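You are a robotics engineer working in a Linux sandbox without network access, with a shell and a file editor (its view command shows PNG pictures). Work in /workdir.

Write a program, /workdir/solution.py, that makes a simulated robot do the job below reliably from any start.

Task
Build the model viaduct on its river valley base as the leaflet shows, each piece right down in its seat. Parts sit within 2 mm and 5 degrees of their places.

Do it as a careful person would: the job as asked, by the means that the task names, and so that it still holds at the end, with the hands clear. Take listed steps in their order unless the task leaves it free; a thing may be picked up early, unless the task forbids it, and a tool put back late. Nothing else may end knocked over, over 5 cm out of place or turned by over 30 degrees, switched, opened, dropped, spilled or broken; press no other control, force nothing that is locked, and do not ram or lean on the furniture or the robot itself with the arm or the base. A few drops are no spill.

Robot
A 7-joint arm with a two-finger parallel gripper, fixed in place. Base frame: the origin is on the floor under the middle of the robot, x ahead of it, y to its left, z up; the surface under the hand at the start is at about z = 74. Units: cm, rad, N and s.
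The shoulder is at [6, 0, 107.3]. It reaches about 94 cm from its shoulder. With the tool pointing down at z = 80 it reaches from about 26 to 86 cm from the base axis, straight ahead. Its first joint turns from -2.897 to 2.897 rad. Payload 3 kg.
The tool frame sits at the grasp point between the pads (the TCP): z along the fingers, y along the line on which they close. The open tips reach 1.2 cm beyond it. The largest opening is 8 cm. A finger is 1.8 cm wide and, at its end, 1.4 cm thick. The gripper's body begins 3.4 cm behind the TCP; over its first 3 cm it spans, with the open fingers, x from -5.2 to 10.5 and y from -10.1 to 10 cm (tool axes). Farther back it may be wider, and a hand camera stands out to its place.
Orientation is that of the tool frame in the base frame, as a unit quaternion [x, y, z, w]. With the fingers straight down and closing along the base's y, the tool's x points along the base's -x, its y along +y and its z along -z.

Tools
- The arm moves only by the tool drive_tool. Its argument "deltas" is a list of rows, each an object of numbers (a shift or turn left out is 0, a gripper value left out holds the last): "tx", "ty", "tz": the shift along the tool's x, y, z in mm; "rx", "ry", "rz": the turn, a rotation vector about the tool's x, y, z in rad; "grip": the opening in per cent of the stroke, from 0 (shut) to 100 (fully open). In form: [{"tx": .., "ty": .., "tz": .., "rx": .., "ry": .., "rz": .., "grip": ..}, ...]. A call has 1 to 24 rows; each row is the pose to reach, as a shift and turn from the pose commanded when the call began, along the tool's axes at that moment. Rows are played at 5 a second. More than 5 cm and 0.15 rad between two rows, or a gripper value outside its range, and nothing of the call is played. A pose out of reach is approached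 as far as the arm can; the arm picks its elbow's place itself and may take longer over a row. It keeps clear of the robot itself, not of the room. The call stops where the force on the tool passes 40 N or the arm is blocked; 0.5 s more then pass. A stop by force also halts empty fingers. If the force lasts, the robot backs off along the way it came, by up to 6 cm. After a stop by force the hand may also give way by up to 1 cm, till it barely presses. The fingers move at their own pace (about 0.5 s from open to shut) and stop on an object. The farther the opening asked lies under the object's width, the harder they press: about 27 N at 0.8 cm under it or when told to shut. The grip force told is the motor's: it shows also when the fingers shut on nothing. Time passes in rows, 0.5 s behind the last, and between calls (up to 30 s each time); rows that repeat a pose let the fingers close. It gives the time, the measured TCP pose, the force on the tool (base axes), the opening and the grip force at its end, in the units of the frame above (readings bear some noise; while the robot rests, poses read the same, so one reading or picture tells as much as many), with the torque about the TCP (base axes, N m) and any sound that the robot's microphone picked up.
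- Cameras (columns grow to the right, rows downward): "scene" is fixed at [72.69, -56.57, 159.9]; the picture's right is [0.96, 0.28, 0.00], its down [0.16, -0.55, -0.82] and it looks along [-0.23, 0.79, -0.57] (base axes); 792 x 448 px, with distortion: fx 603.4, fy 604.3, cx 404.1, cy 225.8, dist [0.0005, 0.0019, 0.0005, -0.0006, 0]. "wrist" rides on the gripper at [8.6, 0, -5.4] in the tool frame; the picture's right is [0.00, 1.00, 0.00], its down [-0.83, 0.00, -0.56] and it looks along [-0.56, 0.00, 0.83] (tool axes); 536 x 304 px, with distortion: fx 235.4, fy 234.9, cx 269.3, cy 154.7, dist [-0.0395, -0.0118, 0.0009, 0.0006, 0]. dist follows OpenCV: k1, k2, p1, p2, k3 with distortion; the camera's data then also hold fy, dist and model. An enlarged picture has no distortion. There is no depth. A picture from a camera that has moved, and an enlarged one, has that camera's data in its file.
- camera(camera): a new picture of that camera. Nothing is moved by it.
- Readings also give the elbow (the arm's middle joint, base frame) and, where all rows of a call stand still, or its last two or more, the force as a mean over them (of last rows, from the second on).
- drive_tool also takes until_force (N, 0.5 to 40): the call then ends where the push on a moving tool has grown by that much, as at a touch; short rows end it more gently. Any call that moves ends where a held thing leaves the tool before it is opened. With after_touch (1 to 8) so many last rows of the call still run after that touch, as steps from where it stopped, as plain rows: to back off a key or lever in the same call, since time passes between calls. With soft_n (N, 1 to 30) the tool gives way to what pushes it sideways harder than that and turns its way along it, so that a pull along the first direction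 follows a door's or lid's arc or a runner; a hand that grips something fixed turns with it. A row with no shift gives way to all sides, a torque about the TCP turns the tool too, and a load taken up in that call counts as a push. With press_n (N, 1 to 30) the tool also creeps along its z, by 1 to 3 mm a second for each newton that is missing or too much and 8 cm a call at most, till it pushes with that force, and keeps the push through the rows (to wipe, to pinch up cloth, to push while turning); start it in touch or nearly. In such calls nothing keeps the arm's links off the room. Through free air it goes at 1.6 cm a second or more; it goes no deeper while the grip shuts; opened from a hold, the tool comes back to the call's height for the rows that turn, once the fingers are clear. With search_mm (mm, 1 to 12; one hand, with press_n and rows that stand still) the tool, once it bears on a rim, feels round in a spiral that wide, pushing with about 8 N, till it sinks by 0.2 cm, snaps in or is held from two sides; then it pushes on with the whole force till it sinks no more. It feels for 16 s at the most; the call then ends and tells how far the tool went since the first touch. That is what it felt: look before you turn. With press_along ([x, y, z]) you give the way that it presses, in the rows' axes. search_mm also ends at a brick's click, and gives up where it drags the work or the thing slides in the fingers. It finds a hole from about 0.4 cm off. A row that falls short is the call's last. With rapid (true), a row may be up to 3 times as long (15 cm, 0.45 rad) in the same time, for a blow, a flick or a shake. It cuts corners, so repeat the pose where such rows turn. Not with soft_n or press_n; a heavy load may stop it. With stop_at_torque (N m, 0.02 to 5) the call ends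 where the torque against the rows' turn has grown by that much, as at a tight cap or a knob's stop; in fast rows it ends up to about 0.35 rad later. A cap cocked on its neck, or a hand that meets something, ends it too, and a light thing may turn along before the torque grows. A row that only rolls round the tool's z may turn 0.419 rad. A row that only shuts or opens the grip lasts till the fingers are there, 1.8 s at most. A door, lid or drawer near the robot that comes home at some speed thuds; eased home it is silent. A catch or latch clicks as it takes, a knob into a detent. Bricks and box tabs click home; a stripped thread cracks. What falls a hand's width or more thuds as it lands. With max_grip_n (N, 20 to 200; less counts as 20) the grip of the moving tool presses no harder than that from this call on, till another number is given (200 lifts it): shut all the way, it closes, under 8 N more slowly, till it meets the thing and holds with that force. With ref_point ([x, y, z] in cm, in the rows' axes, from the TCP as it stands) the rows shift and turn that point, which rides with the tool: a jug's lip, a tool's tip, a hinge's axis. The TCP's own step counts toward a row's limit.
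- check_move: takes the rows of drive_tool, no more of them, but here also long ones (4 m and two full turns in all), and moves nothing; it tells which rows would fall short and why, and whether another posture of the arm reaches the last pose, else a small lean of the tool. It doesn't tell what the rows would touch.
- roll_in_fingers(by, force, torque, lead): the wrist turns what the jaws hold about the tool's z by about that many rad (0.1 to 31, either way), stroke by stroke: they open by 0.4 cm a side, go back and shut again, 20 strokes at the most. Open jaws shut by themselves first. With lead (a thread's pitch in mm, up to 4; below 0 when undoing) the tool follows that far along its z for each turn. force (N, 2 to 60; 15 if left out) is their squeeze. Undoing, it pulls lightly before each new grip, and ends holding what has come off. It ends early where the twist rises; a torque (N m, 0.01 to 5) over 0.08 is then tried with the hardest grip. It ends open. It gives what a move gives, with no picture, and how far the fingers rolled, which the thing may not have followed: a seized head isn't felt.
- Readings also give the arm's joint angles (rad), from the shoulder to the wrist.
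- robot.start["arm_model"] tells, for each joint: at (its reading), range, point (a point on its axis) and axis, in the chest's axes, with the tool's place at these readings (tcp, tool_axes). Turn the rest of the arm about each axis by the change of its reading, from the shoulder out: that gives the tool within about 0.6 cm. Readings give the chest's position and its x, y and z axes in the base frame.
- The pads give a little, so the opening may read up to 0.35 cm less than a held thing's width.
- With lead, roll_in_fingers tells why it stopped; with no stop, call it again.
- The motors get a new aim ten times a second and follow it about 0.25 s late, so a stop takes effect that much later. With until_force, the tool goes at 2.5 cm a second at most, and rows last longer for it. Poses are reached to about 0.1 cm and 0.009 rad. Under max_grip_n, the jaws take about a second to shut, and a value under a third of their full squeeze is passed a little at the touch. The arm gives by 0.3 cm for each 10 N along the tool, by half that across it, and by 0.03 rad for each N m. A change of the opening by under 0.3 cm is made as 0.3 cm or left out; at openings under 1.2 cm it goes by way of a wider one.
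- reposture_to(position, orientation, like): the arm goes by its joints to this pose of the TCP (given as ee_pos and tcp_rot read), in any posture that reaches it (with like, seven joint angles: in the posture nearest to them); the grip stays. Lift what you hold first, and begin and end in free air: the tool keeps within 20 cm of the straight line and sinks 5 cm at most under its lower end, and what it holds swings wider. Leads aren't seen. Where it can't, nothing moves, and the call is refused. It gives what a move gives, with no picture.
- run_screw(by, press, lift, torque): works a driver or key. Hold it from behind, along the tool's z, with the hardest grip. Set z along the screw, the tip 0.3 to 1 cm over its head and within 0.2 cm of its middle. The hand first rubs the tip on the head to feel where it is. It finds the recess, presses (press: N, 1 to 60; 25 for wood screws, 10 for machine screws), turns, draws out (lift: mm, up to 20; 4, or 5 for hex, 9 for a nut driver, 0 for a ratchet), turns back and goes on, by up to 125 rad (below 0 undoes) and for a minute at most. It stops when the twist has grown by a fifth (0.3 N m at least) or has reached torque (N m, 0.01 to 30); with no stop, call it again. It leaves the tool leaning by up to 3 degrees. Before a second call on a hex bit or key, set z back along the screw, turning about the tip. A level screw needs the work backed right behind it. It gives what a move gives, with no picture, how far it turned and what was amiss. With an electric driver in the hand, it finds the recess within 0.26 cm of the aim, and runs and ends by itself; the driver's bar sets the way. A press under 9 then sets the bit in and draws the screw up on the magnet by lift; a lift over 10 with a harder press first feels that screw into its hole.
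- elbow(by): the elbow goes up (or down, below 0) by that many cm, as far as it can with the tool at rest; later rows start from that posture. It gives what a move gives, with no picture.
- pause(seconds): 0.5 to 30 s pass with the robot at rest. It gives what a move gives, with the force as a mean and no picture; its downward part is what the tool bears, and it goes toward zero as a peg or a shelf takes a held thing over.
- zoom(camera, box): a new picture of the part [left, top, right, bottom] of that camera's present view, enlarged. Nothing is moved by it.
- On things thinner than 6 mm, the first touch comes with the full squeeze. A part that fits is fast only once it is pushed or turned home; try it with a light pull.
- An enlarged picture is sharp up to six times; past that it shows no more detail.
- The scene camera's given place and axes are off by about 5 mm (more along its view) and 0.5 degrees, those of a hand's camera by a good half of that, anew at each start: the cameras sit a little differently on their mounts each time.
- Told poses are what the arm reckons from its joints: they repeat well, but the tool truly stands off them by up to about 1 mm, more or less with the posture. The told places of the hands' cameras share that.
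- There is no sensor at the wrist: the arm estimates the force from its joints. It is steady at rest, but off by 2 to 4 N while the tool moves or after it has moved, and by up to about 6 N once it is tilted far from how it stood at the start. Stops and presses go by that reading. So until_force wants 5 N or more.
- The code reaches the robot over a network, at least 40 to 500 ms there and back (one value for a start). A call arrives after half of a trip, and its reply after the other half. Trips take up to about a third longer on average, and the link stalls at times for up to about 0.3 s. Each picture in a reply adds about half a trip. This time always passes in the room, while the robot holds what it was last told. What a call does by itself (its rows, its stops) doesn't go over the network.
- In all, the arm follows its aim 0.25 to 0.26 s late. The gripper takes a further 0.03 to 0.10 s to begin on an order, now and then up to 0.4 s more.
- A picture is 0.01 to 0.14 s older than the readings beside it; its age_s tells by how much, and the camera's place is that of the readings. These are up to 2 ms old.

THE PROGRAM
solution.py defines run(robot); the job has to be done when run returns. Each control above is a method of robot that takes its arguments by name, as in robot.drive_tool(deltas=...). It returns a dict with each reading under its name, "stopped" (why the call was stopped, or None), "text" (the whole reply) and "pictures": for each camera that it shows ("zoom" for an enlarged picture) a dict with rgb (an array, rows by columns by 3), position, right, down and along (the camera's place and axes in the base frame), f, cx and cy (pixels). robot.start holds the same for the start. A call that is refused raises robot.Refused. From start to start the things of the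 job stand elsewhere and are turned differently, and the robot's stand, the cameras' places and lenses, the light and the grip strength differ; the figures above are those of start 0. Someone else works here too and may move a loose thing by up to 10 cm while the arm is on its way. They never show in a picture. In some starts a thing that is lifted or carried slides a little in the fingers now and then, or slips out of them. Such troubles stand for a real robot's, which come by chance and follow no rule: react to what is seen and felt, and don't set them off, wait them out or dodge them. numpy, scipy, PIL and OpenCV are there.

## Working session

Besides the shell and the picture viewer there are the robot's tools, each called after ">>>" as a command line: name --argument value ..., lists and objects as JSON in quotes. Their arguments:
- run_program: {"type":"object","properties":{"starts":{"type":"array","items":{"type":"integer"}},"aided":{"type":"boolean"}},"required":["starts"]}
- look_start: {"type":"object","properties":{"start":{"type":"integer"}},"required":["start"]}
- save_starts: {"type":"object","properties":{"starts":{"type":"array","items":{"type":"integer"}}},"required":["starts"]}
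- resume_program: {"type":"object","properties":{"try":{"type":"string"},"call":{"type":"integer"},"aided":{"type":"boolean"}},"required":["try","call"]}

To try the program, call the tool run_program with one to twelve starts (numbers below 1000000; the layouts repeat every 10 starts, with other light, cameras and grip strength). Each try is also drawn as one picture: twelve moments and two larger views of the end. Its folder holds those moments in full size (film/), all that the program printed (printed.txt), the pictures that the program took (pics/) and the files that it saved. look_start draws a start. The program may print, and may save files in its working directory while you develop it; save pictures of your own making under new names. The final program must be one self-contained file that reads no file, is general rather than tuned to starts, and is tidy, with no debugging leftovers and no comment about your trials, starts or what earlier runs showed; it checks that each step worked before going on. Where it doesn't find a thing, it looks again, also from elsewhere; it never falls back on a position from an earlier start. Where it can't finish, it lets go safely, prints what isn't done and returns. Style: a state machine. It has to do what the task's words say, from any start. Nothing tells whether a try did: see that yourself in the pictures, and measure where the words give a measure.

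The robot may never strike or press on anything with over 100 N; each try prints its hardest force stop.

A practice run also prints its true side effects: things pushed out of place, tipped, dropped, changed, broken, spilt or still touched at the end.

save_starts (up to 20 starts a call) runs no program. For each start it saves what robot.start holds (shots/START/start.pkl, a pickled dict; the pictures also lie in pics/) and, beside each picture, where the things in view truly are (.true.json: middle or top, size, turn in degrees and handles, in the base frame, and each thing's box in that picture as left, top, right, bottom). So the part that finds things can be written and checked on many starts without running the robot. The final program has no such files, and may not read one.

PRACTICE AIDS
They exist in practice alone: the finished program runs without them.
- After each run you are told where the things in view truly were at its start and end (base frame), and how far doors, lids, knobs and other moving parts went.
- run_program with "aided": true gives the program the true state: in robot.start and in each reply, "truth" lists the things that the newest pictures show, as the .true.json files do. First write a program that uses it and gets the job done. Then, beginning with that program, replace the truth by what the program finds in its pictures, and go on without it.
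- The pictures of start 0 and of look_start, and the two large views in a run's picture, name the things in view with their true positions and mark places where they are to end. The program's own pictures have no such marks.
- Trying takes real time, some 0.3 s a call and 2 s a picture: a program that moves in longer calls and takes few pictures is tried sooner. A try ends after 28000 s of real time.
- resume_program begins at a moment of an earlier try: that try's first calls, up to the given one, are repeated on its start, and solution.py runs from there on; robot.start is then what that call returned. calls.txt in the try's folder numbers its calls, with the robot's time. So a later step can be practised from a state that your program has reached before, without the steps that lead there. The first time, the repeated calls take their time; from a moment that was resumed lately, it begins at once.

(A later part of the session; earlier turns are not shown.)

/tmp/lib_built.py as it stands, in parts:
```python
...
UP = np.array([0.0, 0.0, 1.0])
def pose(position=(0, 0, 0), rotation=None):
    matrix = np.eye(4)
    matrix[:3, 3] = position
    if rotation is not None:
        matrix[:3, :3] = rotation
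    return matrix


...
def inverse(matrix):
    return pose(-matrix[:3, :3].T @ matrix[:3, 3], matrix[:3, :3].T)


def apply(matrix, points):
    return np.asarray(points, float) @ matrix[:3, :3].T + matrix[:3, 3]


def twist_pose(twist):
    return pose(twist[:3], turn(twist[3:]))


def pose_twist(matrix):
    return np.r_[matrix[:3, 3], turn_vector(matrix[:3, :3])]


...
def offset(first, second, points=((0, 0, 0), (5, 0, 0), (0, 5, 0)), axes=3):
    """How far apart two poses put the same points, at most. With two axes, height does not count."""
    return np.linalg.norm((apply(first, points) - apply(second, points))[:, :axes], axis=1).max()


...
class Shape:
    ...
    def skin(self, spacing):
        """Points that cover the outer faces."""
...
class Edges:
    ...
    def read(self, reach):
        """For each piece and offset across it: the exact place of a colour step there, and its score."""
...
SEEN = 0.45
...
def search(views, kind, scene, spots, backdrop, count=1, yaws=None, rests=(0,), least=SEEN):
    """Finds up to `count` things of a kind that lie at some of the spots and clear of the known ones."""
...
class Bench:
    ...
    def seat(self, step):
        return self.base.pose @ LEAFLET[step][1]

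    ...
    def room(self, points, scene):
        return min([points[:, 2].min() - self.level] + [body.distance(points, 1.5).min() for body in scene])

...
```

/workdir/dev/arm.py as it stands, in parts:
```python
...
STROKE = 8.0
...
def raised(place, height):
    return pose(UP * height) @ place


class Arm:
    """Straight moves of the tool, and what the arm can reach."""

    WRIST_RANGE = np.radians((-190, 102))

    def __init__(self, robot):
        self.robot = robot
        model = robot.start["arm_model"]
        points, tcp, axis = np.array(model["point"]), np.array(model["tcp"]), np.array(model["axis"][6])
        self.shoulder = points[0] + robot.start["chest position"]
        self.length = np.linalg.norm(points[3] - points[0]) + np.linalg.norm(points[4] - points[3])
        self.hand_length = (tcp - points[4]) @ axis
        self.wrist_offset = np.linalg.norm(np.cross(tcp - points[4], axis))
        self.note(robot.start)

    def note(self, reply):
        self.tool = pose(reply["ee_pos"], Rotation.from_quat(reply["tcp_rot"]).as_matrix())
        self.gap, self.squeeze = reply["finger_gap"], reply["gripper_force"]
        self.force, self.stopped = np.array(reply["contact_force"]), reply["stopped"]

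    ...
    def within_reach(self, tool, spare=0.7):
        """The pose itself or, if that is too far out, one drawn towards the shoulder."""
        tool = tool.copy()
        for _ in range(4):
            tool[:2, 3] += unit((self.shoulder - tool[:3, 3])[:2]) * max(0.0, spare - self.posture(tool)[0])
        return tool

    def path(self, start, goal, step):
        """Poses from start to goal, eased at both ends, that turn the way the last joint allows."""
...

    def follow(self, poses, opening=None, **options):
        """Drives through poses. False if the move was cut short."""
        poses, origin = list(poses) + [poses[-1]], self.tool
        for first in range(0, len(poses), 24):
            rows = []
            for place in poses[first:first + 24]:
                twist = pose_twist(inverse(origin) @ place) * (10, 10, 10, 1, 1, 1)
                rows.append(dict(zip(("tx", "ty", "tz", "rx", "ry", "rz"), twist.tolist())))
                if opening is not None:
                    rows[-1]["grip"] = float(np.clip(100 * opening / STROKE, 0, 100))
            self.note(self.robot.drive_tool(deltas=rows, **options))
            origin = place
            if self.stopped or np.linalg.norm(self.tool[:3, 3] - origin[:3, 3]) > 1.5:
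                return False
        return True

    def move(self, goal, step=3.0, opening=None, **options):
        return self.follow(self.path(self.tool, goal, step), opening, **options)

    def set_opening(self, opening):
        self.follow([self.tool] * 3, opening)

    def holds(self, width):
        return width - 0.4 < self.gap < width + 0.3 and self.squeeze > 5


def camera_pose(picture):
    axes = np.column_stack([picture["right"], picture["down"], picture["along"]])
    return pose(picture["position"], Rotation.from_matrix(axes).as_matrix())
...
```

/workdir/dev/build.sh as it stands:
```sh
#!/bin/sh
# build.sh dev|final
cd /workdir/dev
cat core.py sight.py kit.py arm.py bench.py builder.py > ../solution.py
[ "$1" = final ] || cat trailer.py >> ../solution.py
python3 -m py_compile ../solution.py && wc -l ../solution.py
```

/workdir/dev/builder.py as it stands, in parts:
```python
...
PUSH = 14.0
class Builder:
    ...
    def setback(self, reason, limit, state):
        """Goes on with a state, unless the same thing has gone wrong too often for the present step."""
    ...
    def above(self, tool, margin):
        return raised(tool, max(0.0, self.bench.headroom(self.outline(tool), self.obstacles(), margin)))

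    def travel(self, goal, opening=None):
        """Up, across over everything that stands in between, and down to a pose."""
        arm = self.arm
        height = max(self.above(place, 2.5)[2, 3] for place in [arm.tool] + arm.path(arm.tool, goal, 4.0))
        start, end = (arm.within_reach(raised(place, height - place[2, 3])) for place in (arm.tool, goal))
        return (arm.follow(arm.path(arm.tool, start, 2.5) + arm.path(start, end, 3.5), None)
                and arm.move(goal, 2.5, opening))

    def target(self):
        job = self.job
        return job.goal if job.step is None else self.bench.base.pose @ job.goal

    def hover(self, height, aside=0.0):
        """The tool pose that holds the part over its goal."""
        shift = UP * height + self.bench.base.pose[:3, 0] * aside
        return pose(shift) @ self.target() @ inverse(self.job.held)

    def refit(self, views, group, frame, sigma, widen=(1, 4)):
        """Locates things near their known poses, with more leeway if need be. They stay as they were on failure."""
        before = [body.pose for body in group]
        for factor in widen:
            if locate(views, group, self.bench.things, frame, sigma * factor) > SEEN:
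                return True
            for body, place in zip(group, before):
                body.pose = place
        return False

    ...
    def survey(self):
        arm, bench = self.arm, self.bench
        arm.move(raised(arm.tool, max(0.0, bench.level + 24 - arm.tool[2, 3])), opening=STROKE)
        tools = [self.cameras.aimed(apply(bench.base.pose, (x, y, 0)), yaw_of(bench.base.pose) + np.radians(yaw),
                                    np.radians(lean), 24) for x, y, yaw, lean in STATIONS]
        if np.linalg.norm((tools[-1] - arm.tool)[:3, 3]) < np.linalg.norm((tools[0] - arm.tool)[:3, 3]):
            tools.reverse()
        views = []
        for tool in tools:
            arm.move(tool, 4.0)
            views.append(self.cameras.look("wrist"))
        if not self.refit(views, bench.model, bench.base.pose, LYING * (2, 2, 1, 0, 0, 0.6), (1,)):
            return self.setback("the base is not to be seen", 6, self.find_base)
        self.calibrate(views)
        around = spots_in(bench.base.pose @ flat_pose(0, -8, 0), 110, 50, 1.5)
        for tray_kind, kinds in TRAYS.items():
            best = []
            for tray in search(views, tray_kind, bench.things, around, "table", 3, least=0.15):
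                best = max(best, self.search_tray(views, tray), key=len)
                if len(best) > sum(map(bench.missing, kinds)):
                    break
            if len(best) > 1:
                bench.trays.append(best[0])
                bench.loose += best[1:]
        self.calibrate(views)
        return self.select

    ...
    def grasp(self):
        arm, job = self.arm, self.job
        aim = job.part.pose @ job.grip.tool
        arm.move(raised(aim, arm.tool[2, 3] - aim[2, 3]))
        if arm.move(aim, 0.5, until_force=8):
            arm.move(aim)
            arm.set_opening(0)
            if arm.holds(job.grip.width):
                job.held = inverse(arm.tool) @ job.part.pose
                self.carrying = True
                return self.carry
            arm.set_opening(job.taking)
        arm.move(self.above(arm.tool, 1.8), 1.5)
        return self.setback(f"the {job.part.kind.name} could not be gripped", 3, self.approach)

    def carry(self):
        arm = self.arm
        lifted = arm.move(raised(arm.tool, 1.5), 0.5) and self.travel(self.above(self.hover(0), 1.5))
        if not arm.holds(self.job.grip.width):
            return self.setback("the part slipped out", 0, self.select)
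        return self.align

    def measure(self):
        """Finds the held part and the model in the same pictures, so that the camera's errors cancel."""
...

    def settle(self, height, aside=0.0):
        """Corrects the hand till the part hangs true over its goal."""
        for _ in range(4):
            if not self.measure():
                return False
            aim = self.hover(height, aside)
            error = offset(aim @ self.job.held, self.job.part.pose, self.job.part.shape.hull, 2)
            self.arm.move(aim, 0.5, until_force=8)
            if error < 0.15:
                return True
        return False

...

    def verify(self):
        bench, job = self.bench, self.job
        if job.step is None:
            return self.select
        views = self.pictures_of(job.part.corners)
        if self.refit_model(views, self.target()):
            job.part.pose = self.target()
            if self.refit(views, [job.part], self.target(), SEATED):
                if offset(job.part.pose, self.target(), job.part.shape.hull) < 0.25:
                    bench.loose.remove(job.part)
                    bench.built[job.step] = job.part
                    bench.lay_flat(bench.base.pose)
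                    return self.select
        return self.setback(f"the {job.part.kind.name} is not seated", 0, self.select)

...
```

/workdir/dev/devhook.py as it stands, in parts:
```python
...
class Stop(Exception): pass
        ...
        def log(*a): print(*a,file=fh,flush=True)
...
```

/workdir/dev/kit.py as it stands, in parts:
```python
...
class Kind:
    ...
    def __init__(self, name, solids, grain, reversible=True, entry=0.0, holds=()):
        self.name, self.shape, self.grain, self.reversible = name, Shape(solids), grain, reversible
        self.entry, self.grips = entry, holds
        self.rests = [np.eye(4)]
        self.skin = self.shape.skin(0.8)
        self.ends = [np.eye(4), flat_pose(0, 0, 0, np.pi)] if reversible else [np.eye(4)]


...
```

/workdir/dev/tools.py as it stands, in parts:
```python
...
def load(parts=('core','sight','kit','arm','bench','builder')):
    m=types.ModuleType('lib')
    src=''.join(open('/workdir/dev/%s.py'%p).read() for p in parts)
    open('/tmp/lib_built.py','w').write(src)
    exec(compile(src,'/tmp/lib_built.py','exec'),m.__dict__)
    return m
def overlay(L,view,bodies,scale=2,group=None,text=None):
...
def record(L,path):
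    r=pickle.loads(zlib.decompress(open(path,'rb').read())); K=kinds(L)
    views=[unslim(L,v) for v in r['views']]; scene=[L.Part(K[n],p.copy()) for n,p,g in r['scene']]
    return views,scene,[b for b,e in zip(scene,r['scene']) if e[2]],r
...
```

>>> run_program --starts '[6]'

```text
start 6: the program ran to its end; ended at 65 s after 94 calls; force stops 0; side effects: none; picture: runs/010_start6/film.png
truly, at the start (base frame, cm): river valley base middle [44.6, 59.4, 76.2], turned -41.0 degrees; pier footing middle [49.9, 24.9, 76.1], turned -47.0 degrees; viaduct pier middle [58.8, 30.4, 77.6], turned -47.0 degrees; viaduct abutment middle [65.6, 37.8, 81.9], turned -47.0 degrees; pier footing middle [54.1, 20.3, 76.1], turned -47.0 degrees; viaduct pier middle [64.3, 24.5, 77.6], turned -47.0 degrees; viaduct abutment middle [71.9, 31.1, 81.9], turned -47.0 degrees; viaduct arch middle [6.7, 72.3, 77.9], turned -50.0 degrees; viaduct arch middle [14.6, 79.0, 77.9], turned -50.0 degrees; viaduct arch middle [22.6, 85.8, 77.9], turned -50.0 degrees; ballasted track middle [29.0, 43.1, 75.2], turned -45.0 degrees; brick parapet middle [22.8, 56.7, 76.0], turned -45.0 degrees; brick parapet middle [32.7, 46.8, 76.0], turned -45.0 degrees; brick parapet middle [42.6, 36.9, 76.0], turned -45.0 degrees; brick parapet middle [25.3, 59.3, 76.0], turned -45.0 degrees; brick parapet middle [35.2, 49.4, 76.0], turned -45.0 degrees
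truly, at the end (base frame, cm): river valley base middle [44.6, 59.4, 76.2], turned -41.0 degrees; pier footing middle [49.9, 24.9, 76.1], turned -47.0 degrees; viaduct pier middle [58.8, 30.4, 77.6], turned -47.0 degrees; viaduct abutment middle [65.6, 37.8, 81.9], turned -47.0 degrees; pier footing middle [54.1, 20.3, 76.1], turned -47.0 degrees; viaduct pier middle [64.3, 24.5, 77.6], turned -47.0 degrees; viaduct abutment middle [71.9, 31.1, 81.9], turned -47.0 degrees; viaduct arch middle [6.7, 72.3, 77.9], turned -50.0 degrees; viaduct arch middle [14.6, 79.0, 77.9], turned -50.0 degrees; viaduct arch middle [22.6, 85.8, 77.9], turned -50.0 degrees; ballasted track middle [29.0, 43.1, 75.2], turned -45.0 degrees; brick parapet middle [22.8, 56.7, 76.0], turned -45.0 degrees; brick parapet middle [32.7, 46.8, 76.0], turned -45.0 degrees; brick parapet middle [42.6, 36.9, 76.0], turned -45.0 degrees; brick parapet middle [25.3, 59.3, 76.0], turned -45.0 degrees; brick parapet middle [35.2, 49.4, 76.0], turned -45.0 degrees
```

```bash
cd /workdir; cat runs/010*/log.txt
```

```text
far      e=[-0.08  0.1  -0.  ] r=[-1.2 -5.9  5.2]   at [-0.08  0.1  -0.  ] [-1.2 -5.9  5.2]
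rz same  e=[-0.05  0.1  -0.01] r=[-0.5 -6.3  1.7]   at [-0.05  0.1  -0.01] [-0.5 -6.3  1.7]
rz same  e=[-0.01  0.09 -0.01] r=[-0.9 -6.4 -0.5]   at [-0.01  0.09 -0.01] [-0.9 -6.4  1.5]
rz same  e=[-0.03  0.09 -0.02] r=[-0.7 -6.4  2.5]   at [-0.03  0.09 -0.02] [-0.7 -6.4  6.5]
rz same  e=[-0.04  0.09 -0.03] r=[-0.8 -6.4 -1. ]   at [-0.04  0.09 -0.03] [-0.8 -6.4  5. ]
rz same  e=[-0.04  0.09 -0.01] r=[-1.  -6.7  1.9]   at [-0.04  0.09 -0.01] [-1.  -6.7  9.9]
rz same  e=[-0.05  0.1  -0.01] r=[-1.2 -6.7  0.1]   at [-0.05  0.1  -0.01] [-1.1 -6.7 10.1]
rz same  e=[-0.08  0.08 -0.05] r=[-1.2 -7.  -1.6]   at [-0.08  0.08 -0.05] [-1.1 -7.  10.4]
rz two   e=[-0.04  0.09 -0.07] r=[-1.2 -7.3 -2.2]   at [-0.04  0.09 -0.07] [-1.2 -7.3 -2.2]
rz two   e=[-0.04  0.09 -0.09] r=[-1.1 -7.3 -1.8]   at [-0.04  0.09 -0.09] [-1.1 -7.3  0.2]
rz two   e=[-0.04  0.09 -0.06] r=[-1.5 -7.   2.8]   at [-0.04  0.09 -0.06] [-1.5 -7.   6.8]
rz two   e=[-0.06  0.09 -0.07] r=[-1.3 -7.   2.8]   at [-0.06  0.09 -0.07] [-1.3 -7.   8.8]
rz two   e=[-0.06  0.09  0.02] r=[-2.1 -7.5  3.4]   at [-0.06  0.08  0.02] [-2.  -7.5 11.4]
rz two   e=[-0.07  0.07 -0.02] r=[-1.5 -7.3  3.3]   at [-0.07  0.07 -0.02] [-1.4 -7.4 13.3]
rz two   e=[-0.07  0.08 -0.01] r=[-1.5 -7.5  1.5]   at [-0.07  0.08 -0.01] [-1.4 -7.5 13.5]
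x same   e=[-0.05  0.08 -0.01] r=[-1.6 -7.4  4.5]   at [-0.05  0.08 -0.01] [-1.6 -7.4  4.5]
x same   e=[-0.06  0.07 -0.05] r=[-1.5 -7.3  4.5]   at [-0.04  0.07 -0.05] [-1.5 -7.3  4.5]
x same   e=[-0.07  0.08 -0.04] r=[-1.5 -7.3  4.5]   at [-0.02  0.08 -0.04] [-1.5 -7.3  4.5]
x same   e=[-0.09  0.08 -0.05] r=[-1.5 -7.3  4.5]   at [-0.02  0.08 -0.05] [-1.5 -7.3  4.5]
x same   e=[-0.02  0.09 -0.02] r=[-1.3 -7.4  4.6]   at [ 0.08  0.09 -0.02] [-1.3 -7.4  4.6]
x same   e=[-0.06  0.08 -0.04] r=[-1.2 -7.4  4.5]   at [ 0.06  0.08 -0.04] [-1.2 -7.4  4.5]
x same   e=[-0.05  0.05 -0.05] r=[-1.  -7.1  4.4]   at [ 0.1   0.05 -0.05] [-1.  -7.1  4.4]
x same   e=[-0.06  0.06 -0.07] r=[-1.  -7.1  4.5]   at [ 0.11  0.06 -0.07] [-1.  -7.1  4.5]
x two    e=[-0.06  0.08 -0.02] r=[-1.4 -7.5  4.3]   at [-0.06  0.08 -0.02] [-1.4 -7.5  4.3]
x two    e=[-0.07  0.07 -0.04] r=[-1.1 -7.4  4.4]   at [-0.04  0.07 -0.04] [-1.1 -7.4  4.4]
x two    e=[-0.08  0.06 -0.03] r=[-1.2 -7.4  4.7]   at [-0.03  0.06 -0.03] [-1.2 -7.4  4.7]
x two    e=[-0.06  0.03 -0.07] r=[-1.2 -7.8  4.6]   at [ 0.02  0.03 -0.07] [-1.2 -7.8  4.6]
x two    e=[-0.08  0.04 -0.07] r=[-1.1 -7.8  4.6]   at [ 0.02  0.04 -0.07] [-1.1 -7.8  4.6]
x two    e=[-0.09  0.04 -0.04] r=[-1.3 -7.9  4.6]   at [ 0.04  0.04 -0.04] [-1.3 -7.9  4.6]
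x two    e=[-0.04  0.07 -0.04] r=[-1.3 -7.7  5. ]   at [ 0.11  0.07 -0.04] [-1.3 -7.7  5. ]
x two    e=[-0.09  0.02 -0.05] r=[-1.2 -7.5  5.1]   at [ 0.08  0.02 -0.05] [-1.2 -7.5  5.1]
z        e=[-0.05  0.01 -0.04] r=[-1.  -7.4  4.7]   at [-0.05  0.01 -0.04] [-1.  -7.4  4.7]
z        e=[-0.07  0.03 -0.03] r=[-1.2 -7.2  4.7]   at [-0.07  0.03  0.27] [-1.2 -7.2  4.7]
z        e=[-0.06  0.01 -0.04] r=[-1.4 -7.4  4.5]   at [-0.06  0.01  0.56] [-1.4 -7.4  4.5]
z        e=[-0.07  0.02 -0.02] r=[-1.1 -7.4  4.6]   at [-0.07  0.02  0.88] [-1.1 -7.4  4.6]
z        e=[-0.06  0.01 -0.04] r=[-1.3 -7.1  4.8]   at [-0.06  0.01  1.16] [-1.3 -7.1  4.8]
z        e=[-0.07  0.06 -0.03] r=[-1.1 -7.4  4.3]   at [-0.07  0.06  1.47] [-1.1 -7.4  4.3]
z        e=[-0.04 -0.01 -0.06] r=[-1.3 -7.3  4.6]   at [-0.04 -0.01  1.74] [-1.3 -7.3  4.6]
z        e=[-0.07  0.02 -0.05] r=[-1.2 -7.4  4.7]   at [-0.07  0.02  2.05] [-1.2 -7.4  4.7]
```

```bash
cd /workdir
python3 - <<'EOF'
p='/workdir/dev/arm.py'; s=open(p).read()
a=s.index("    def follow(self"); b=s.index("    def holds(self")
s=s[:a]+'''    def follow(self, poses, opening=None, **options):
        """Drives through poses. False if the move was cut short."""
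        for first in range(0, len(poses), 24):
            rows = []
            for place in poses[first:first + 24]:
                twist = pose_twist(inverse(self.aim) @ place) * (10, 10, 10, 1, 1, 1)
                rows.append(dict(zip(("tx", "ty", "tz", "rx", "ry", "rz"), twist.tolist())))
                if opening is not None:
                    rows[-1]["grip"] = float(np.clip(100 * opening / STROKE, 0, 100))
            self.note(self.robot.drive_tool(deltas=rows, **options))
            if self.stopped or offset(self.tool, place) > 1.0:
                self.aim = self.tool
                return False
            # Single landings scatter, so only a part of each miss is taken to be the arm's bias.
            self.aim = place @ twist_pose(0.4 * pose_twist(inverse(place) @ self.tool))
        return True

    def move(self, goal, step=3.0, opening=None, **options):
        return self.follow(self.path(self.aim, goal, step), opening, **options)

    def slide(self, shift, step=3.0, **options):
        """Moves without touching the orientation, which the arm keeps better than it finds it."""
        return self.move(pose(shift) @ self.aim, step, **options)

    def set_opening(self, opening):
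        self.follow([self.aim] * 2, opening)

'''+s[b:]
s=s.replace('''        self.note(robot.start)
''','''        self.note(robot.start)
        self.aim = self.tool
''')
s=s.replace('''    """Straight moves of the tool, and what the arm can reach."""''','''    """Straight moves of the tool, and what the arm can reach. `tool` is the measured pose, `aim` the commanded."""''')
open(p,'w').write(s)

p='/workdir/dev/builder.py'; s=open(p).read()
s=s.replace('''        height = max(self.above(place, 2.5)[2, 3] for place in [arm.tool] + arm.path(arm.tool, goal, 4.0))
        start, end = (arm.within_reach(raised(place, height - place[2, 3])) for place in (arm.tool, goal))
        return (arm.follow(arm.path(arm.tool, start, 2.5) + arm.path(start, end, 3.5), None)
                and arm.move(goal, 2.5, opening))
''','''        height = max(self.above(place, 2.5)[2, 3] for place in [arm.aim] + arm.path(arm.aim, goal, 4.0))
        start, end = (arm.within_reach(raised(place, height - place[2, 3])) for place in (arm.aim, goal))
        return arm.follow(arm.path(arm.aim, start, 3.0) + arm.path(start, end, 4.5) + arm.path(end, goal, 3.0), opening)
''')
s=s.replace('''        arm.move(raised(aim, arm.tool[2, 3] - aim[2, 3]))
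        if arm.move(aim, 0.5, until_force=8):
            arm.move(aim)
''','''        over = raised(aim, arm.aim[2, 3] - aim[2, 3] - 0.5)
        if arm.follow(arm.path(arm.aim, over, 0.5) + arm.path(over, aim, 0.65), until_force=8):
''')
s=s.replace("arm.move(raised(arm.tool, 1.5), 0.5) and","arm.slide(UP * 1.5, 0.7) and")
a=s.index("    def settle(self"); b=s.index("    def verify(self")
s=s[:a]+'''    def settle(self, height, aside, tolerance):
        """Corrects the hand till the part hangs true over its goal."""
        arm, job = self.arm, self.job
        for _ in range(6):
            if not self.measure():
                return False
            aim = self.hover(height, aside)
            askew = pose(job.part.pose[:3, 3], self.target()[:3, :3])
            error = offset(aim @ job.held, job.part.pose, job.part.shape.hull, 2)
            if error < 0.3 and offset(askew, job.part.pose, job.part.kind.foot) < tolerance:
                return True
            if not arm.move(aim, 0.5, until_force=8):
                return False
        return False

    def lower(self, height, aside, step, force):
        """Sets the part's foot over its goal, then goes straight down to a height."""
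        arm = self.arm
        foot = (arm.tool @ self.job.held)[:3, 3] + (arm.aim - arm.tool)[:3, 3]
        shift = (self.hover(height, aside) @ self.job.held)[:3, 3] - foot
        over = pose(shift * (1, 1, 0) - UP * 0.15) @ arm.aim
        return arm.follow([over] + arm.path(over, pose(shift) @ arm.aim, step), until_force=force)

    def align(self):
        """Brings the part down beside its neighbours to just over its seat."""
        arm, bench, job = self.arm, self.bench, self.job
        kind = job.part.kind
        low = kind.entry + 0.6
        column = np.vstack([apply(raised(self.target(), low + rise), kind.skin) for rise in (0.3, 2, 4)])
        rooms = {aside: bench.room(column + bench.base.pose[:3, 0] * aside, bench.model) for aside in (0, 0.2, -0.2)}
        aside = 0 if rooms[0] > 0.25 else max(rooms, key=rooms.get)
        high = (arm.tool @ job.held)[2, 3] - self.target()[2, 3]
        if not (self.settle(high, aside, 0.07) and self.lower(low, aside, 0.45, 8) and self.settle(low, 0, 0.07)):
            arm.move(self.above(arm.aim, 1.0), 1.0)
            return self.setback(f"the {kind.name} cannot be brought to its seat", 3, self.align)
        return self.insert

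    def insert(self):
        arm, job = self.arm, self.job
        self.lower(-0.8, 0, 0.2, PUSH if job.step is not None else 6)
        proud = (arm.tool @ job.held)[2, 3] - self.target()[2, 3]
        if proud < 0.2:
            return self.release
        arm.slide(UP * (job.part.kind.entry + 0.6 - proud), 0.5)
        return self.setback(f"the {job.part.kind.name} does not go into its seat", 3, self.align)

    def release(self):
        arm, job = self.arm, self.job
        job.part.pose = self.target()
        arm.set_opening(job.leaving)
        self.carrying = False
        arm.move(self.above(arm.aim, 1.8), 1.5)
        return self.verify

'''+s[b:]
s=s.replace("self.above(self.hover(0), 1.5))","self.above(self.hover(0), 1.0))")
s=s.replace("sigma * factor) > SEEN:","sigma * factor) > 0.27:")
s=s.replace("arm.move(self.above(arm.tool, 1.8), 1.5)","arm.move(self.above(arm.aim, 1.8), 1.5)")
s=s.replace("arm.move(tool, 4.0)","arm.move(tool, 4.5)")
open(p,'w').write(s)
p='/workdir/dev/kit.py'; s=open(p).read()
s=s.replace('''        self.skin = self.shape.skin(0.8)
''','''        self.skin = self.shape.skin(0.8)
        self.foot = self.shape.hull[self.shape.hull[:, 2] < 0.05]
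''')
open(p,'w').write(s)
EOF
echo '{"overlay":1,"record":1,"joints":1}' > dev/cfg.json; dev/build.sh dev
```

```text
1292 ../solution.py
```

>>> run_program --starts '[6,3]'

```text
start 6: the program ran to its end; ended at 238 s after 151 calls; force stops 0; side effects: via arch2 is still touched; picture: runs/011_start6/film.png
truly, at the start (base frame, cm): river valley base middle [44.6, 59.4, 76.2], turned -41.0 degrees; pier footing middle [49.9, 24.9, 76.1], turned -47.0 degrees; viaduct pier middle [58.8, 30.4, 77.6], turned -47.0 degrees; viaduct abutment middle [65.6, 37.8, 81.9], turned -47.0 degrees; pier footing middle [54.1, 20.3, 76.1], turned -47.0 degrees; viaduct pier middle [64.3, 24.5, 77.6], turned -47.0 degrees; viaduct abutment middle [71.9, 31.1, 81.9], turned -47.0 degrees; viaduct arch middle [6.7, 72.3, 77.9], turned -50.0 degrees; viaduct arch middle [14.6, 79.0, 77.9], turned -50.0 degrees; viaduct arch middle [22.6, 85.8, 77.9], turned -50.0 degrees; ballasted track middle [29.0, 43.1, 75.2], turned -45.0 degrees; brick parapet middle [22.8, 56.7, 76.0], turned -45.0 degrees; brick parapet middle [32.7, 46.8, 76.0], turned -45.0 degrees; brick parapet middle [42.6, 36.9, 76.0], turned -45.0 degrees; brick parapet middle [25.3, 59.3, 76.0], turned -45.0 degrees; brick parapet middle [35.2, 49.4, 76.0], turned -45.0 degrees
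truly, at the end (base frame, cm): river valley base middle [44.6, 59.4, 76.2], turned -41.0 degrees; pier footing middle [41.8, 64.5, 76.9], turned -41.0 degrees; viaduct pier middle [41.8, 64.5, 80.6], turned -41.0 degrees; viaduct abutment middle [65.6, 37.8, 81.9], turned -47.0 degrees; pier footing middle [49.9, 57.4, 76.9], turned -41.0 degrees; viaduct pier middle [49.9, 57.4, 80.6], turned -41.0 degrees; viaduct abutment middle [58.9, 49.5, 84.9], turned -41.0 degrees; viaduct arch middle [6.7, 72.3, 77.9], turned -50.0 degrees; viaduct arch middle [14.6, 79.0, 77.9], turned -50.0 degrees; viaduct arch middle [57.3, 18.4, 81.9], turned -167.0 degrees; ballasted track middle [29.0, 43.1, 75.2], turned -45.0 degrees; brick parapet middle [22.8, 56.7, 76.0], turned -45.0 degrees; brick parapet middle [32.7, 46.8, 76.0], turned -45.0 degrees; brick parapet middle [42.6, 36.9, 76.0], turned -45.0 degrees; brick parapet middle [25.3, 59.3, 76.0], turned -45.0 degrees; brick parapet middle [35.2, 49.4, 76.0], turned -45.0 degrees
Giving up: the arch cannot be brought to its seat.
Not done: 1 x abutment, 3 x arch, 1 x track, 6 x parapet, 1 x hut
built 5 calls 151 clock 238 real 336 5:the arch cannot be brought to its seat; 5:the arch cannot be brought to its seat; 5:the arch cannot be brought to its seat; 5:the arch cannot be brought to its seat

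start 3: the program ran to its end; ended at 335 s after 205 calls; force stops 0; side effects: via arch2 is still touched; picture: runs/011_start3/film.png
truly, at the start (base frame, cm): river valley base middle [44.4, 58.6, 76.2], turned -47.0 degrees; pier footing middle [52.0, 26.1, 76.1], turned -48.0 degrees; viaduct pier middle [61.0, 31.5, 77.6], turned -48.0 degrees; viaduct abutment middle [67.9, 38.7, 81.9], turned -48.0 degrees; pier footing middle [56.1, 21.5, 76.1], turned -48.0 degrees; viaduct pier middle [66.3, 25.5, 77.6], turned -48.0 degrees; viaduct abutment middle [74.1, 31.9, 81.9], turned -48.0 degrees; viaduct arch middle [4.7, 70.9, 77.9], turned -48.0 degrees; viaduct arch middle [12.4, 77.9, 77.9], turned -48.0 degrees; viaduct arch middle [20.1, 84.9, 77.9], turned -48.0 degrees; ballasted track middle [29.3, 43.7, 75.2], turned -46.0 degrees; brick parapet middle [23.4, 57.5, 76.0], turned -46.0 degrees; brick parapet middle [33.1, 47.3, 76.0], turned -46.0 degrees; brick parapet middle [42.8, 37.2, 76.0], turned -46.0 degrees; brick parapet middle [26.1, 59.9, 76.0], turned -46.0 degrees; brick parapet middle [35.7, 49.8, 76.0], turned -46.0 degrees
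truly, at the end (base frame, cm): river valley base middle [44.4, 58.6, 76.2], turned -47.0 degrees; viaduct pier middle [42.2, 63.9, 80.6], turned -47.0 degrees; viaduct abutment middle [34.1, 72.7, 84.9], turned 133.0 degrees; viaduct pier middle [49.5, 56.0, 80.6], turned -47.0 degrees; viaduct abutment middle [57.6, 47.2, 84.9], turned -47.0 degrees; viaduct arch middle [38.5, 67.9, 86.4], turned -47.0 degrees; viaduct arch middle [53.2, 52.0, 86.4], turned -47.0 degrees; viaduct arch middle [20.7, 81.9, 78.7], turned -108.0 degrees; ballasted track middle [29.3, 43.7, 75.2], turned -46.0 degrees; brick parapet middle [42.8, 37.2, 76.0], turned -46.0 degrees; brick parapet middle [26.1, 59.9, 76.0], turned -46.0 degrees; brick parapet middle [45.4, 39.7, 76.0], turned -46.0 degrees; lineside hut middle [60.4, 16.7, 76.2], turned -48.0 degrees; arch board middle [12.4, 77.9, 74.3], turned -48.0 degrees; green t-shirt middle [5.0, 110.3, 77.4], its own corners (two of the hem, then the upper outer ends) [[5.6, 106.6, 74.1], [2.2, 111.4, 74.1], [-3.9, 114.7, 74.1], [11.7, 109.8, 74.1]], the middle of its top edge [2.9, 113.1, 80.0], 18% lying open; parapet board middle [32.2, 46.5, 74.6], turned -46.0 degrees
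Giving up: the arch does not go into its seat.
Not done: 1 x arch, 1 x track, 6 x parapet, 1 x hut
built 8 calls 205 clock 335 real 502 8:the arch cannot be brought to its seat; 8:the arch does not go into its seat; 8:the arch does not go into its seat; 8:the arch does not go into its seat; 8:the arch does not go into its seat
```

```bash
cd /workdir; cat > dev/lg.py <<'EOF'
import sys,re
# lg.py RUN from_call to_call : compact log
run=sys.argv[1]; a=int(sys.argv[2]) if len(sys.argv)>2 else 0; b=int(sys.argv[3]) if len(sys.argv)>3 else 1e9
call=0
for l in open(f'/workdir/runs/{run}/log.txt'):
    m=re.search(r'#(\d+) |call (\d+)\]',l)
    if m: call=int(m.group(1) or m.group(2))
    if not a<=call<=b or 'TEXT' in l: continue
    l=l.rstrip().replace("{'until_force': ","uf").replace('}','').replace(' drive ',' ').replace('stopped in row','row').replace('the force on the tool','F')
    l=re.sub(r' \(\d\.\ds\)','',l); l=re.sub(r'  \[built (\d+), clock (\d+), real \d+, call \d+\]',r' b\1 t\2',l); l=re.sub('; the commanded.*','',l)
    if len(sys.argv)<5: l=re.sub(r' J\[.*?\]','',l)
    print(l[:210])
EOF
python3 dev/lg.py 011_start6 108 145 j; echo; python3 dev/lg.py 011_start3 105 205
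```

```text
   #108 n=15 uf8 -> [53.09 17.37 85.55] yaw-167.0 lean38.8 F[0.3 0.7 -1.9] gap5.78/45 J[0.8 0.4 -0.4 2.7 -0.0 -0.6 0.3]
   #109 n=1  -> [53.09 17.38 85.58] yaw-167.0 lean38.8 F[0.2 0.6 -1.8] gap5.78/45 J[0.8 0.4 -0.4 2.7 -0.0 -0.6 0.3]
!! SETBACK the arch cannot be brought to its seat
ALIGN b5 t215
   L042 arch q=0.69 d=[-0.01 -0.00 0.03] r=[0.0 0.0 0.0]
   #112 n=10 uf8 -> [53.10 17.47 84.99] yaw-167.0 lean38.6 F[1.5 0.3 -2.7] gap5.78/45 J[0.8 0.4 -0.4 2.7 -0.0 -0.6 0.3]
   #113 n=1  -> [53.10 17.46 84.99] yaw-167.0 lean38.5 F[1.2 0.4 -2.8] gap5.78/45 J[0.8 0.4 -0.4 2.7 -0.0 -0.6 0.3]
!! SETBACK the arch cannot be brought to its seat
ALIGN b5 t218
   L043 arch q=0.67 d=[-0.00 0.00 0.00] r=[0.0 0.1 0.0]
   #116 n=1 uf8 -> [53.24 17.48 85.04] yaw-167.0 lean38.5 F[1.4 0.1 -3.0] gap5.78/46 J[0.8 0.4 -0.4 2.7 -0.0 -0.6 0.3]
   L044 arch q=0.66 d=[-0.00 0.00 -0.00] r=[-0.0 -0.1 0.0]
   #119 n=1 uf8 -> [53.11 17.47 85.05] yaw-166.9 lean38.2 F[1.6 0.4 -3.9] gap5.78/45 J[0.8 0.4 -0.4 2.7 -0.0 -0.6 0.3]
   L045 arch q=0.68 d=[-0.01 -0.00 -0.00] r=[-0.0 0.5 -0.0]
   #122 n=1 uf8 -> [53.12 17.48 85.07] yaw-166.9 lean38.2 F[1.5 0.3 -3.4] gap5.78/45 J[0.8 0.4 -0.4 2.7 -0.0 -0.6 0.3]
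   L046 arch q=0.68 d=[0.01 0.00 0.01] r=[-0.0 -0.4 0.0]
   #125 n=1 uf8 -> [53.12 17.48 85.07] yaw-166.9 lean38.2 F[1.4 0.2 -3.7] gap5.78/44 J[0.8 0.4 -0.4 2.7 -0.0 -0.6 0.3]
   L047 arch q=0.68 d=[-0.00 -0.00 -0.00] r=[-0.0 0.0 -0.0]
   #128 n=1 uf8 -> [53.12 17.37 85.11] yaw-166.9 lean38.2 F[0.9 0.1 -3.7] gap5.78/45 J[0.8 0.4 -0.4 2.7 0.0 -0.6 0.2]
   L048 arch q=0.64 d=[0.01 0.00 -0.00] r=[0.0 -0.2 -0.0]
   #131 n=1 uf8 -> [53.12 17.37 85.11] yaw-166.9 lean38.2 F[0.9 0.2 -3.7] gap5.78/45 J[0.8 0.4 -0.4 2.7 0.0 -0.6 0.2]
   #132 n=1  -> [53.12 17.37 85.11] yaw-166.9 lean38.2 F[1.0 0.3 -3.6] gap5.78/45 J[0.8 0.4 -0.4 2.7 0.0 -0.6 0.2]
!! SETBACK the arch cannot be brought to its seat
ALIGN b5 t228
   L049 arch q=0.67 d=[-0.01 -0.00 -0.00] r=[-0.0 0.1 0.0]
   #135 n=1 uf8 -> [53.12 17.37 85.11] yaw-166.9 lean38.2 F[0.7 0.1 -3.5] gap5.78/45 J[0.8 0.4 -0.4 2.7 0.0 -0.6 0.2]
   L050 arch q=0.65 d=[-0.01 0.00 -0.01] r=[-0.0 0.3 -0.0]
   #138 n=1 uf8 -> [53.16 17.50 85.17] yaw-166.3 lean38.2 F[0.1 0.1 -3.0] gap5.78/45 J[0.8 0.4 -0.4 2.7 0.0 -0.6 0.2]
   L051 arch q=0.66 d=[0.01 -0.00 0.01] r=[-0.0 -0.2 -0.0]
   #141 n=1 uf8 -> [53.16 17.37 85.19] yaw-167.1 lean38.2 F[-0.2 0.3 -2.0] gap5.78/45 J[0.8 0.4 -0.4 2.7 -0.0 -0.6 0.3]
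   L052 arch q=0.65 d=[0.01 0.00 -0.01] r=[0.1 -0.3 0.0]
   #144 n=1 uf8 -> [53.16 17.38 85.20] yaw-167.1 lean38.2 F[0.0 0.3 -1.9] gap5.78/45 J[0.8 0.4 -0.4 2.7 -0.0 -0.6 0.3]
   L053 arch q=0.67 d=[-0.01 0.00 0.00] r=[0.0 0.1 0.0]

INSERT b5 t208
   #107 n=15 uf14.0 -> [33.79 73.09 89.33] yaw-47.2 lean0.4 F[1.3 -3.1 10.2] gap5.77/45
RELEASE b5 t213
   #108 n=2  -> [33.77 73.07 89.34] yaw-47.2 lean0.3 F[-0.6 -0.6 1.3] gap7.57/0
   #109 n=6  -> [33.71 73.08 94.72] yaw-47.2 lean0.3 F[1.1 -1.7 1.4] gap7.57/0
VERIFY b5 t217
   L044 base q=0.73 d=[0.06 -0.01 0.07] r=[0.0 -0.0 -0.0]
   L045 abutment q=0.45 d=[-0.02 0.01 -0.03] r=[0.1 -0.4 -0.2]
SELECT b6 t217
APPROACH b6 t217 arch step 6 at [4.61 71.04 74.65] lean 0 open [7.6 7.6]
   #112 n=16  -> [4.54 70.98 83.90] yaw-47.6 lean0.1 F[-0.7 -1.4 0.1] gap7.57/0
   L046 arch q=0.65 d=[0.09 -0.21 -0.03] r=[0.0 0.1 0.1]
GRASP b6 t222
   #114 n=8 uf8 -> [4.71 70.75 80.72] yaw-47.8 lean0.1 F[-1.6 -1.2 2.2] gap7.57/0
   #115 n=2  -> [4.76 70.77 80.74] yaw-47.8 lean0.1 F[-1.1 -0.8 2.6] gap5.77/45
CARRY b6 t226
   #116 n=3  -> [4.72 70.73 82.19] yaw-47.8 lean0.1 F[-0.6 -2.4 0.3] gap5.77/45
   #117 n=20  -> [38.52 67.79 99.19] yaw-47.5 lean0.3 F[1.8 -1.8 -1.5] gap5.77/45
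ALIGN b6 t232
   L047 arch q=0.71 d=[0.07 0.08 -0.03] r=[0.6 0.1 -0.1]
   L048 base q=0.72 d=[-0.01 -0.04 0.07] r=[0.1 -0.0 -0.0]
   #120 n=24 uf8 -> [38.64 67.71 91.13] yaw-47.5 lean0.3 F[-1.3 0.5 0.9] gap5.77/45
   #121 n=3 uf8 -> [38.65 67.71 90.36] yaw-47.5 lean0.3 F[0.4 -0.7 0.6] gap5.77/45
   L049 arch q=0.71 d=[0.00 0.00 0.00] r=[0.0 -0.0 0.0]
   L050 base q=0.56 d=[-0.05 -0.02 0.11] r=[0.1 0.0 0.1]
INSERT b6 t239
   #124 n=13 uf14.0 -> [38.66 67.80 89.22] yaw-47.5 lean0.3 F[1.0 -3.1 13.3] gap5.77/45
RELEASE b6 t244
   #125 n=2  -> [38.66 67.78 89.22] yaw-47.4 lean0.4 F[0.1 -0.2 1.9] gap7.57/0
   #126 n=4  -> [38.57 67.83 92.35] yaw-47.4 lean0.3 F[-1.2 -0.9 1.5] gap7.57/0
VERIFY b6 t247
   L051 base q=0.70 d=[0.01 0.01 0.07] r=[0.1 -0.0 0.0]
   L052 arch q=0.77 d=[-0.00 0.03 -0.02] r=[-0.1 -0.3 -0.1]
SELECT b7 t247
APPROACH b7 t247 arch step 7 at [12.31 78.04 74.64] lean 0 open [7.6 7.6]
   #129 n=17  -> [12.20 77.91 83.93] yaw-47.5 lean0.3 F[0.4 -1.1 0.7] gap7.57/0
   L053 arch q=0.67 d=[0.12 -0.25 -0.02] r=[0.1 0.1 0.0]
GRASP b7 t252
   #131 n=8 uf8 -> [12.42 77.78 80.70] yaw-47.6 lean0.3 F[1.6 -0.3 0.7] gap7.57/0
   #132 n=2  -> [12.44 77.80 80.73] yaw-47.5 lean0.4 F[1.5 -0.7 0.8] gap5.77/45
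CARRY b7 t256
   #133 n=3  -> [12.43 77.77 82.24] yaw-47.6 lean0.3 F[1.5 0.2 -1.0] gap5.77/45
   #134 n=24  -> [53.13 51.90 99.39] yaw-47.3 lean0.0 F[-1.9 -2.3 -0.7] gap5.77/45
ALIGN b7 t263
   L054 arch q=0.60 d=[0.05 0.09 -0.06] r=[0.6 -0.1 -0.1]
   L055 base q=0.71 d=[-0.06 0.04 0.01] r=[-0.0 -0.0 0.0]
   #137 n=24 uf8 -> [52.96 52.12 91.09] yaw-47.3 lean0.0 F[0.7 -0.2 -0.6] gap5.77/45
   #138 n=3 uf8 -> [53.03 52.10 90.32] yaw-47.4 lean0.0 F[-1.0 -1.0 -0.9] gap5.77/45
   L056 arch q=0.77 d=[0.01 -0.00 0.02] r=[0.1 0.1 0.0]
   L057 base q=0.59 d=[-0.06 0.00 0.04] r=[-0.1 -0.1 -0.1]
   #141 n=1 uf8 -> [53.21 51.89 90.42] yaw-46.9 lean0.5 F[0.0 0.6 0.0] gap5.77/45
   L058 arch q=0.77 d=[0.02 -0.00 -0.00] r=[-0.0 0.1 0.0]
   L059 base q=0.56 d=[-0.04 0.02 0.06] r=[-0.1 -0.1 -0.1]
INSERT b7 t273
   #144 n=14 uf14.0 -> [53.29 51.93 89.19] yaw-47.0 lean0.7 F[-0.8 -1.4 11.6] gap5.77/45
RELEASE b7 t277
   #145 n=2  -> [53.29 51.92 89.19] yaw-47.0 lean0.8 F[0.0 -0.9 1.5] gap7.57/0
   #146 n=4  -> [53.25 51.83 92.30] yaw-47.0 lean0.8 F[1.4 -1.7 -0.3] gap7.57/0
VERIFY b7 t281
   L060 base q=0.68 d=[0.07 0.04 0.07] r=[-0.0 -0.3 0.2]
   L061 arch q=0.88 d=[0.02 -0.00 0.02] r=[0.0 -0.0 0.1]
SELECT b8 t281
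APPROACH b8 t281 arch step None at [20.05 84.98 74.64] lean 35 open [7.6 7.6]
   #149 n=22  -> [21.05 83.89 84.29] yaw-48.1 lean35.1 F[-1.3 -0.9 1.3] gap7.57/0
   L062 arch q=0.63 d=[0.27 -0.30 -0.05] r=[0.1 0.1 -0.2]
GRASP b8 t288
   #151 n=8 uf8 -> [21.25 83.57 81.06] yaw-48.1 lean35.1 F[0.6 -1.6 0.3] gap7.57/0
   #152 n=2  -> [21.27 83.53 81.05] yaw-47.8 lean35.3 F[1.6 -1.7 0.6] gap5.77/45
CARRY b8 t292
   #153 n=3  -> [21.34 83.55 82.56] yaw-47.7 lean35.3 F[1.2 -1.1 -0.8] gap5.77/45
   #154 n=24  -> [20.25 80.54 88.98] yaw-107.7 lean35.4 F[-2.6 1.2 0.4] gap5.77/45
   #155 n=3  -> [20.37 80.52 82.09] yaw-107.8 lean35.3 F[-0.2 0.4 0.0] gap5.77/45
ALIGN b8 t300
   L063 arch q=0.31 d=[-0.16 0.02 0.04] r=[0.7 -1.7 -0.2]
   #158 n=1 uf8 -> [20.28 80.33 81.99] yaw-108.0 lean33.5 F[1.9 -1.4 0.2] gap5.77/45
   L064 arch q=0.31 d=[0.13 0.06 -0.28] r=[0.4 -2.1 0.2]
   #161 n=1 uf8 -> [20.39 80.61 81.83] yaw-107.7 lean31.2 F[-0.8 -0.6 0.4] gap5.77/45
   L065 arch q=0.30 d=[-0.04 -0.02 0.08] r=[-0.1 0.5 0.1]
   #164 n=1 uf8 -> [20.40 80.58 81.92] yaw-107.7 lean31.8 F[-0.3 -0.6 0.1] gap5.77/46
   L066 arch q=0.30 d=[-0.05 -0.02 0.09] r=[0.1 0.6 -0.1]
   #167 n=1 uf8 -> [20.29 80.48 81.95] yaw-107.6 lean32.4 F[1.3 -1.5 -1.3] gap5.77/45
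   L067 arch q=0.29 d=[-0.04 -0.02 0.10] r=[0.0 0.8 0.1]
   #170 n=1 uf8 -> [20.32 80.41 82.07] yaw-107.2 lean33.4 F[0.9 -0.9 -2.4] gap5.77/45
   L068 arch q=0.32 d=[0.11 0.04 -0.24] r=[0.1 -1.9 0.1]
   #173 n=1 uf8 -> [20.36 80.53 81.88] yaw-107.2 lean31.7 F[-0.6 -1.6 -1.8] gap5.77/45
   #174 n=1  -> [20.36 80.53 81.90] yaw-107.2 lean31.7 F[-0.6 -1.5 -1.6] gap5.77/45
!! SETBACK the arch cannot be brought to its seat
ALIGN b8 t310
   L069 arch q=0.34 d=[0.06 0.00 -0.12] r=[-0.2 -1.0 -0.1]
   #177 n=1 uf8 -> [20.45 80.66 81.75] yaw-107.8 lean30.7 F[-0.1 -1.3 -0.8] gap5.77/45
   L070 arch q=0.46 d=[0.03 0.07 -0.04] r=[0.0 -0.3 0.0]
   #180 n=2 uf8 -> [20.48 80.64 81.95] yaw-107.9 lean30.8 F[-1.0 -1.5 -0.6] gap5.77/45
   L071 arch q=0.43 d=[-0.01 0.02 -0.00] r=[-0.2 0.0 -0.2]
INSERT b8 t314
   #183 n=14 uf6 -> [20.50 80.71 81.50] yaw-107.8 lean30.9 F[-2.8 -1.9 2.7] gap5.77/45 STOP row 7: F changed by as much as was asked
   #184 n=2  -> [20.53 80.58 81.85] yaw-107.9 lean30.6 F[-0.6 -1.2 -2.6] gap5.77/45
!! SETBACK the arch does not go into its seat
ALIGN b8 t318
   L072 arch q=0.43 d=[-0.00 0.00 0.02] r=[-0.0 0.1 -0.1]
   #187 n=2 uf8 -> [20.52 80.62 81.99] yaw-107.9 lean30.6 F[-0.8 -1.5 -2.3] gap5.77/45
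   L073 arch q=0.44 d=[0.00 0.01 -0.01] r=[-0.1 -0.1 -0.1]
INSERT b8 t320
   #190 n=14 uf6 -> [20.55 80.66 81.54] yaw-107.9 lean30.9 F[-1.2 -0.9 1.7] gap5.77/45 STOP row 7: F changed by as much as was asked
   #191 n=2  -> [20.53 80.63 81.86] yaw-107.9 lean30.6 F[-1.2 -2.7 -1.3] gap5.77/45
!! SETBACK the arch does not go into its seat
ALIGN b8 t323
   L074 arch q=0.44 d=[-0.00 -0.00 0.00] r=[-0.0 -0.0 -0.0]
   #194 n=2 uf8 -> [20.54 80.67 81.88] yaw-107.9 lean30.6 F[-1.5 -2.6 -1.8] gap5.77/46
   L075 arch q=0.43 d=[-0.01 0.00 0.02] r=[-0.0 0.2 0.0]
INSERT b8 t325
   #197 n=13 uf6 -> [20.50 80.68 81.49] yaw-107.9 lean31.1 F[-0.7 -2.1 1.6] gap5.77/45 STOP row 7: F changed by as much as was asked
   #198 n=2  -> [20.55 80.64 81.90] yaw-107.9 lean30.5 F[-0.5 -1.3 -1.6] gap5.77/45
!! SETBACK the arch does not go into its seat
ALIGN b8 t329
   L076 arch q=0.44 d=[0.02 -0.00 -0.03] r=[-0.0 -0.3 -0.1]
   #201 n=2 uf8 -> [20.56 80.68 81.95] yaw-107.9 lean30.5 F[-0.7 -0.3 -1.7] gap5.77/45
   L077 arch q=0.43 d=[-0.01 0.00 0.02] r=[0.0 0.2 0.1]
INSERT b8 t331
   #204 n=13 uf6 -> [20.56 80.62 81.53] yaw-107.9 lean30.7 F[-1.3 0.1 1.5] gap5.77/45 STOP row 7: F changed by as much as was asked
   #205 n=2  -> [20.58 80.59 81.93] yaw-107.9 lean30.5 F[-2.0 -0.9 -1.0] gap5.77/45
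!! SETBACK the arch does not go into its seat
GIVE_UP b8 t335
```

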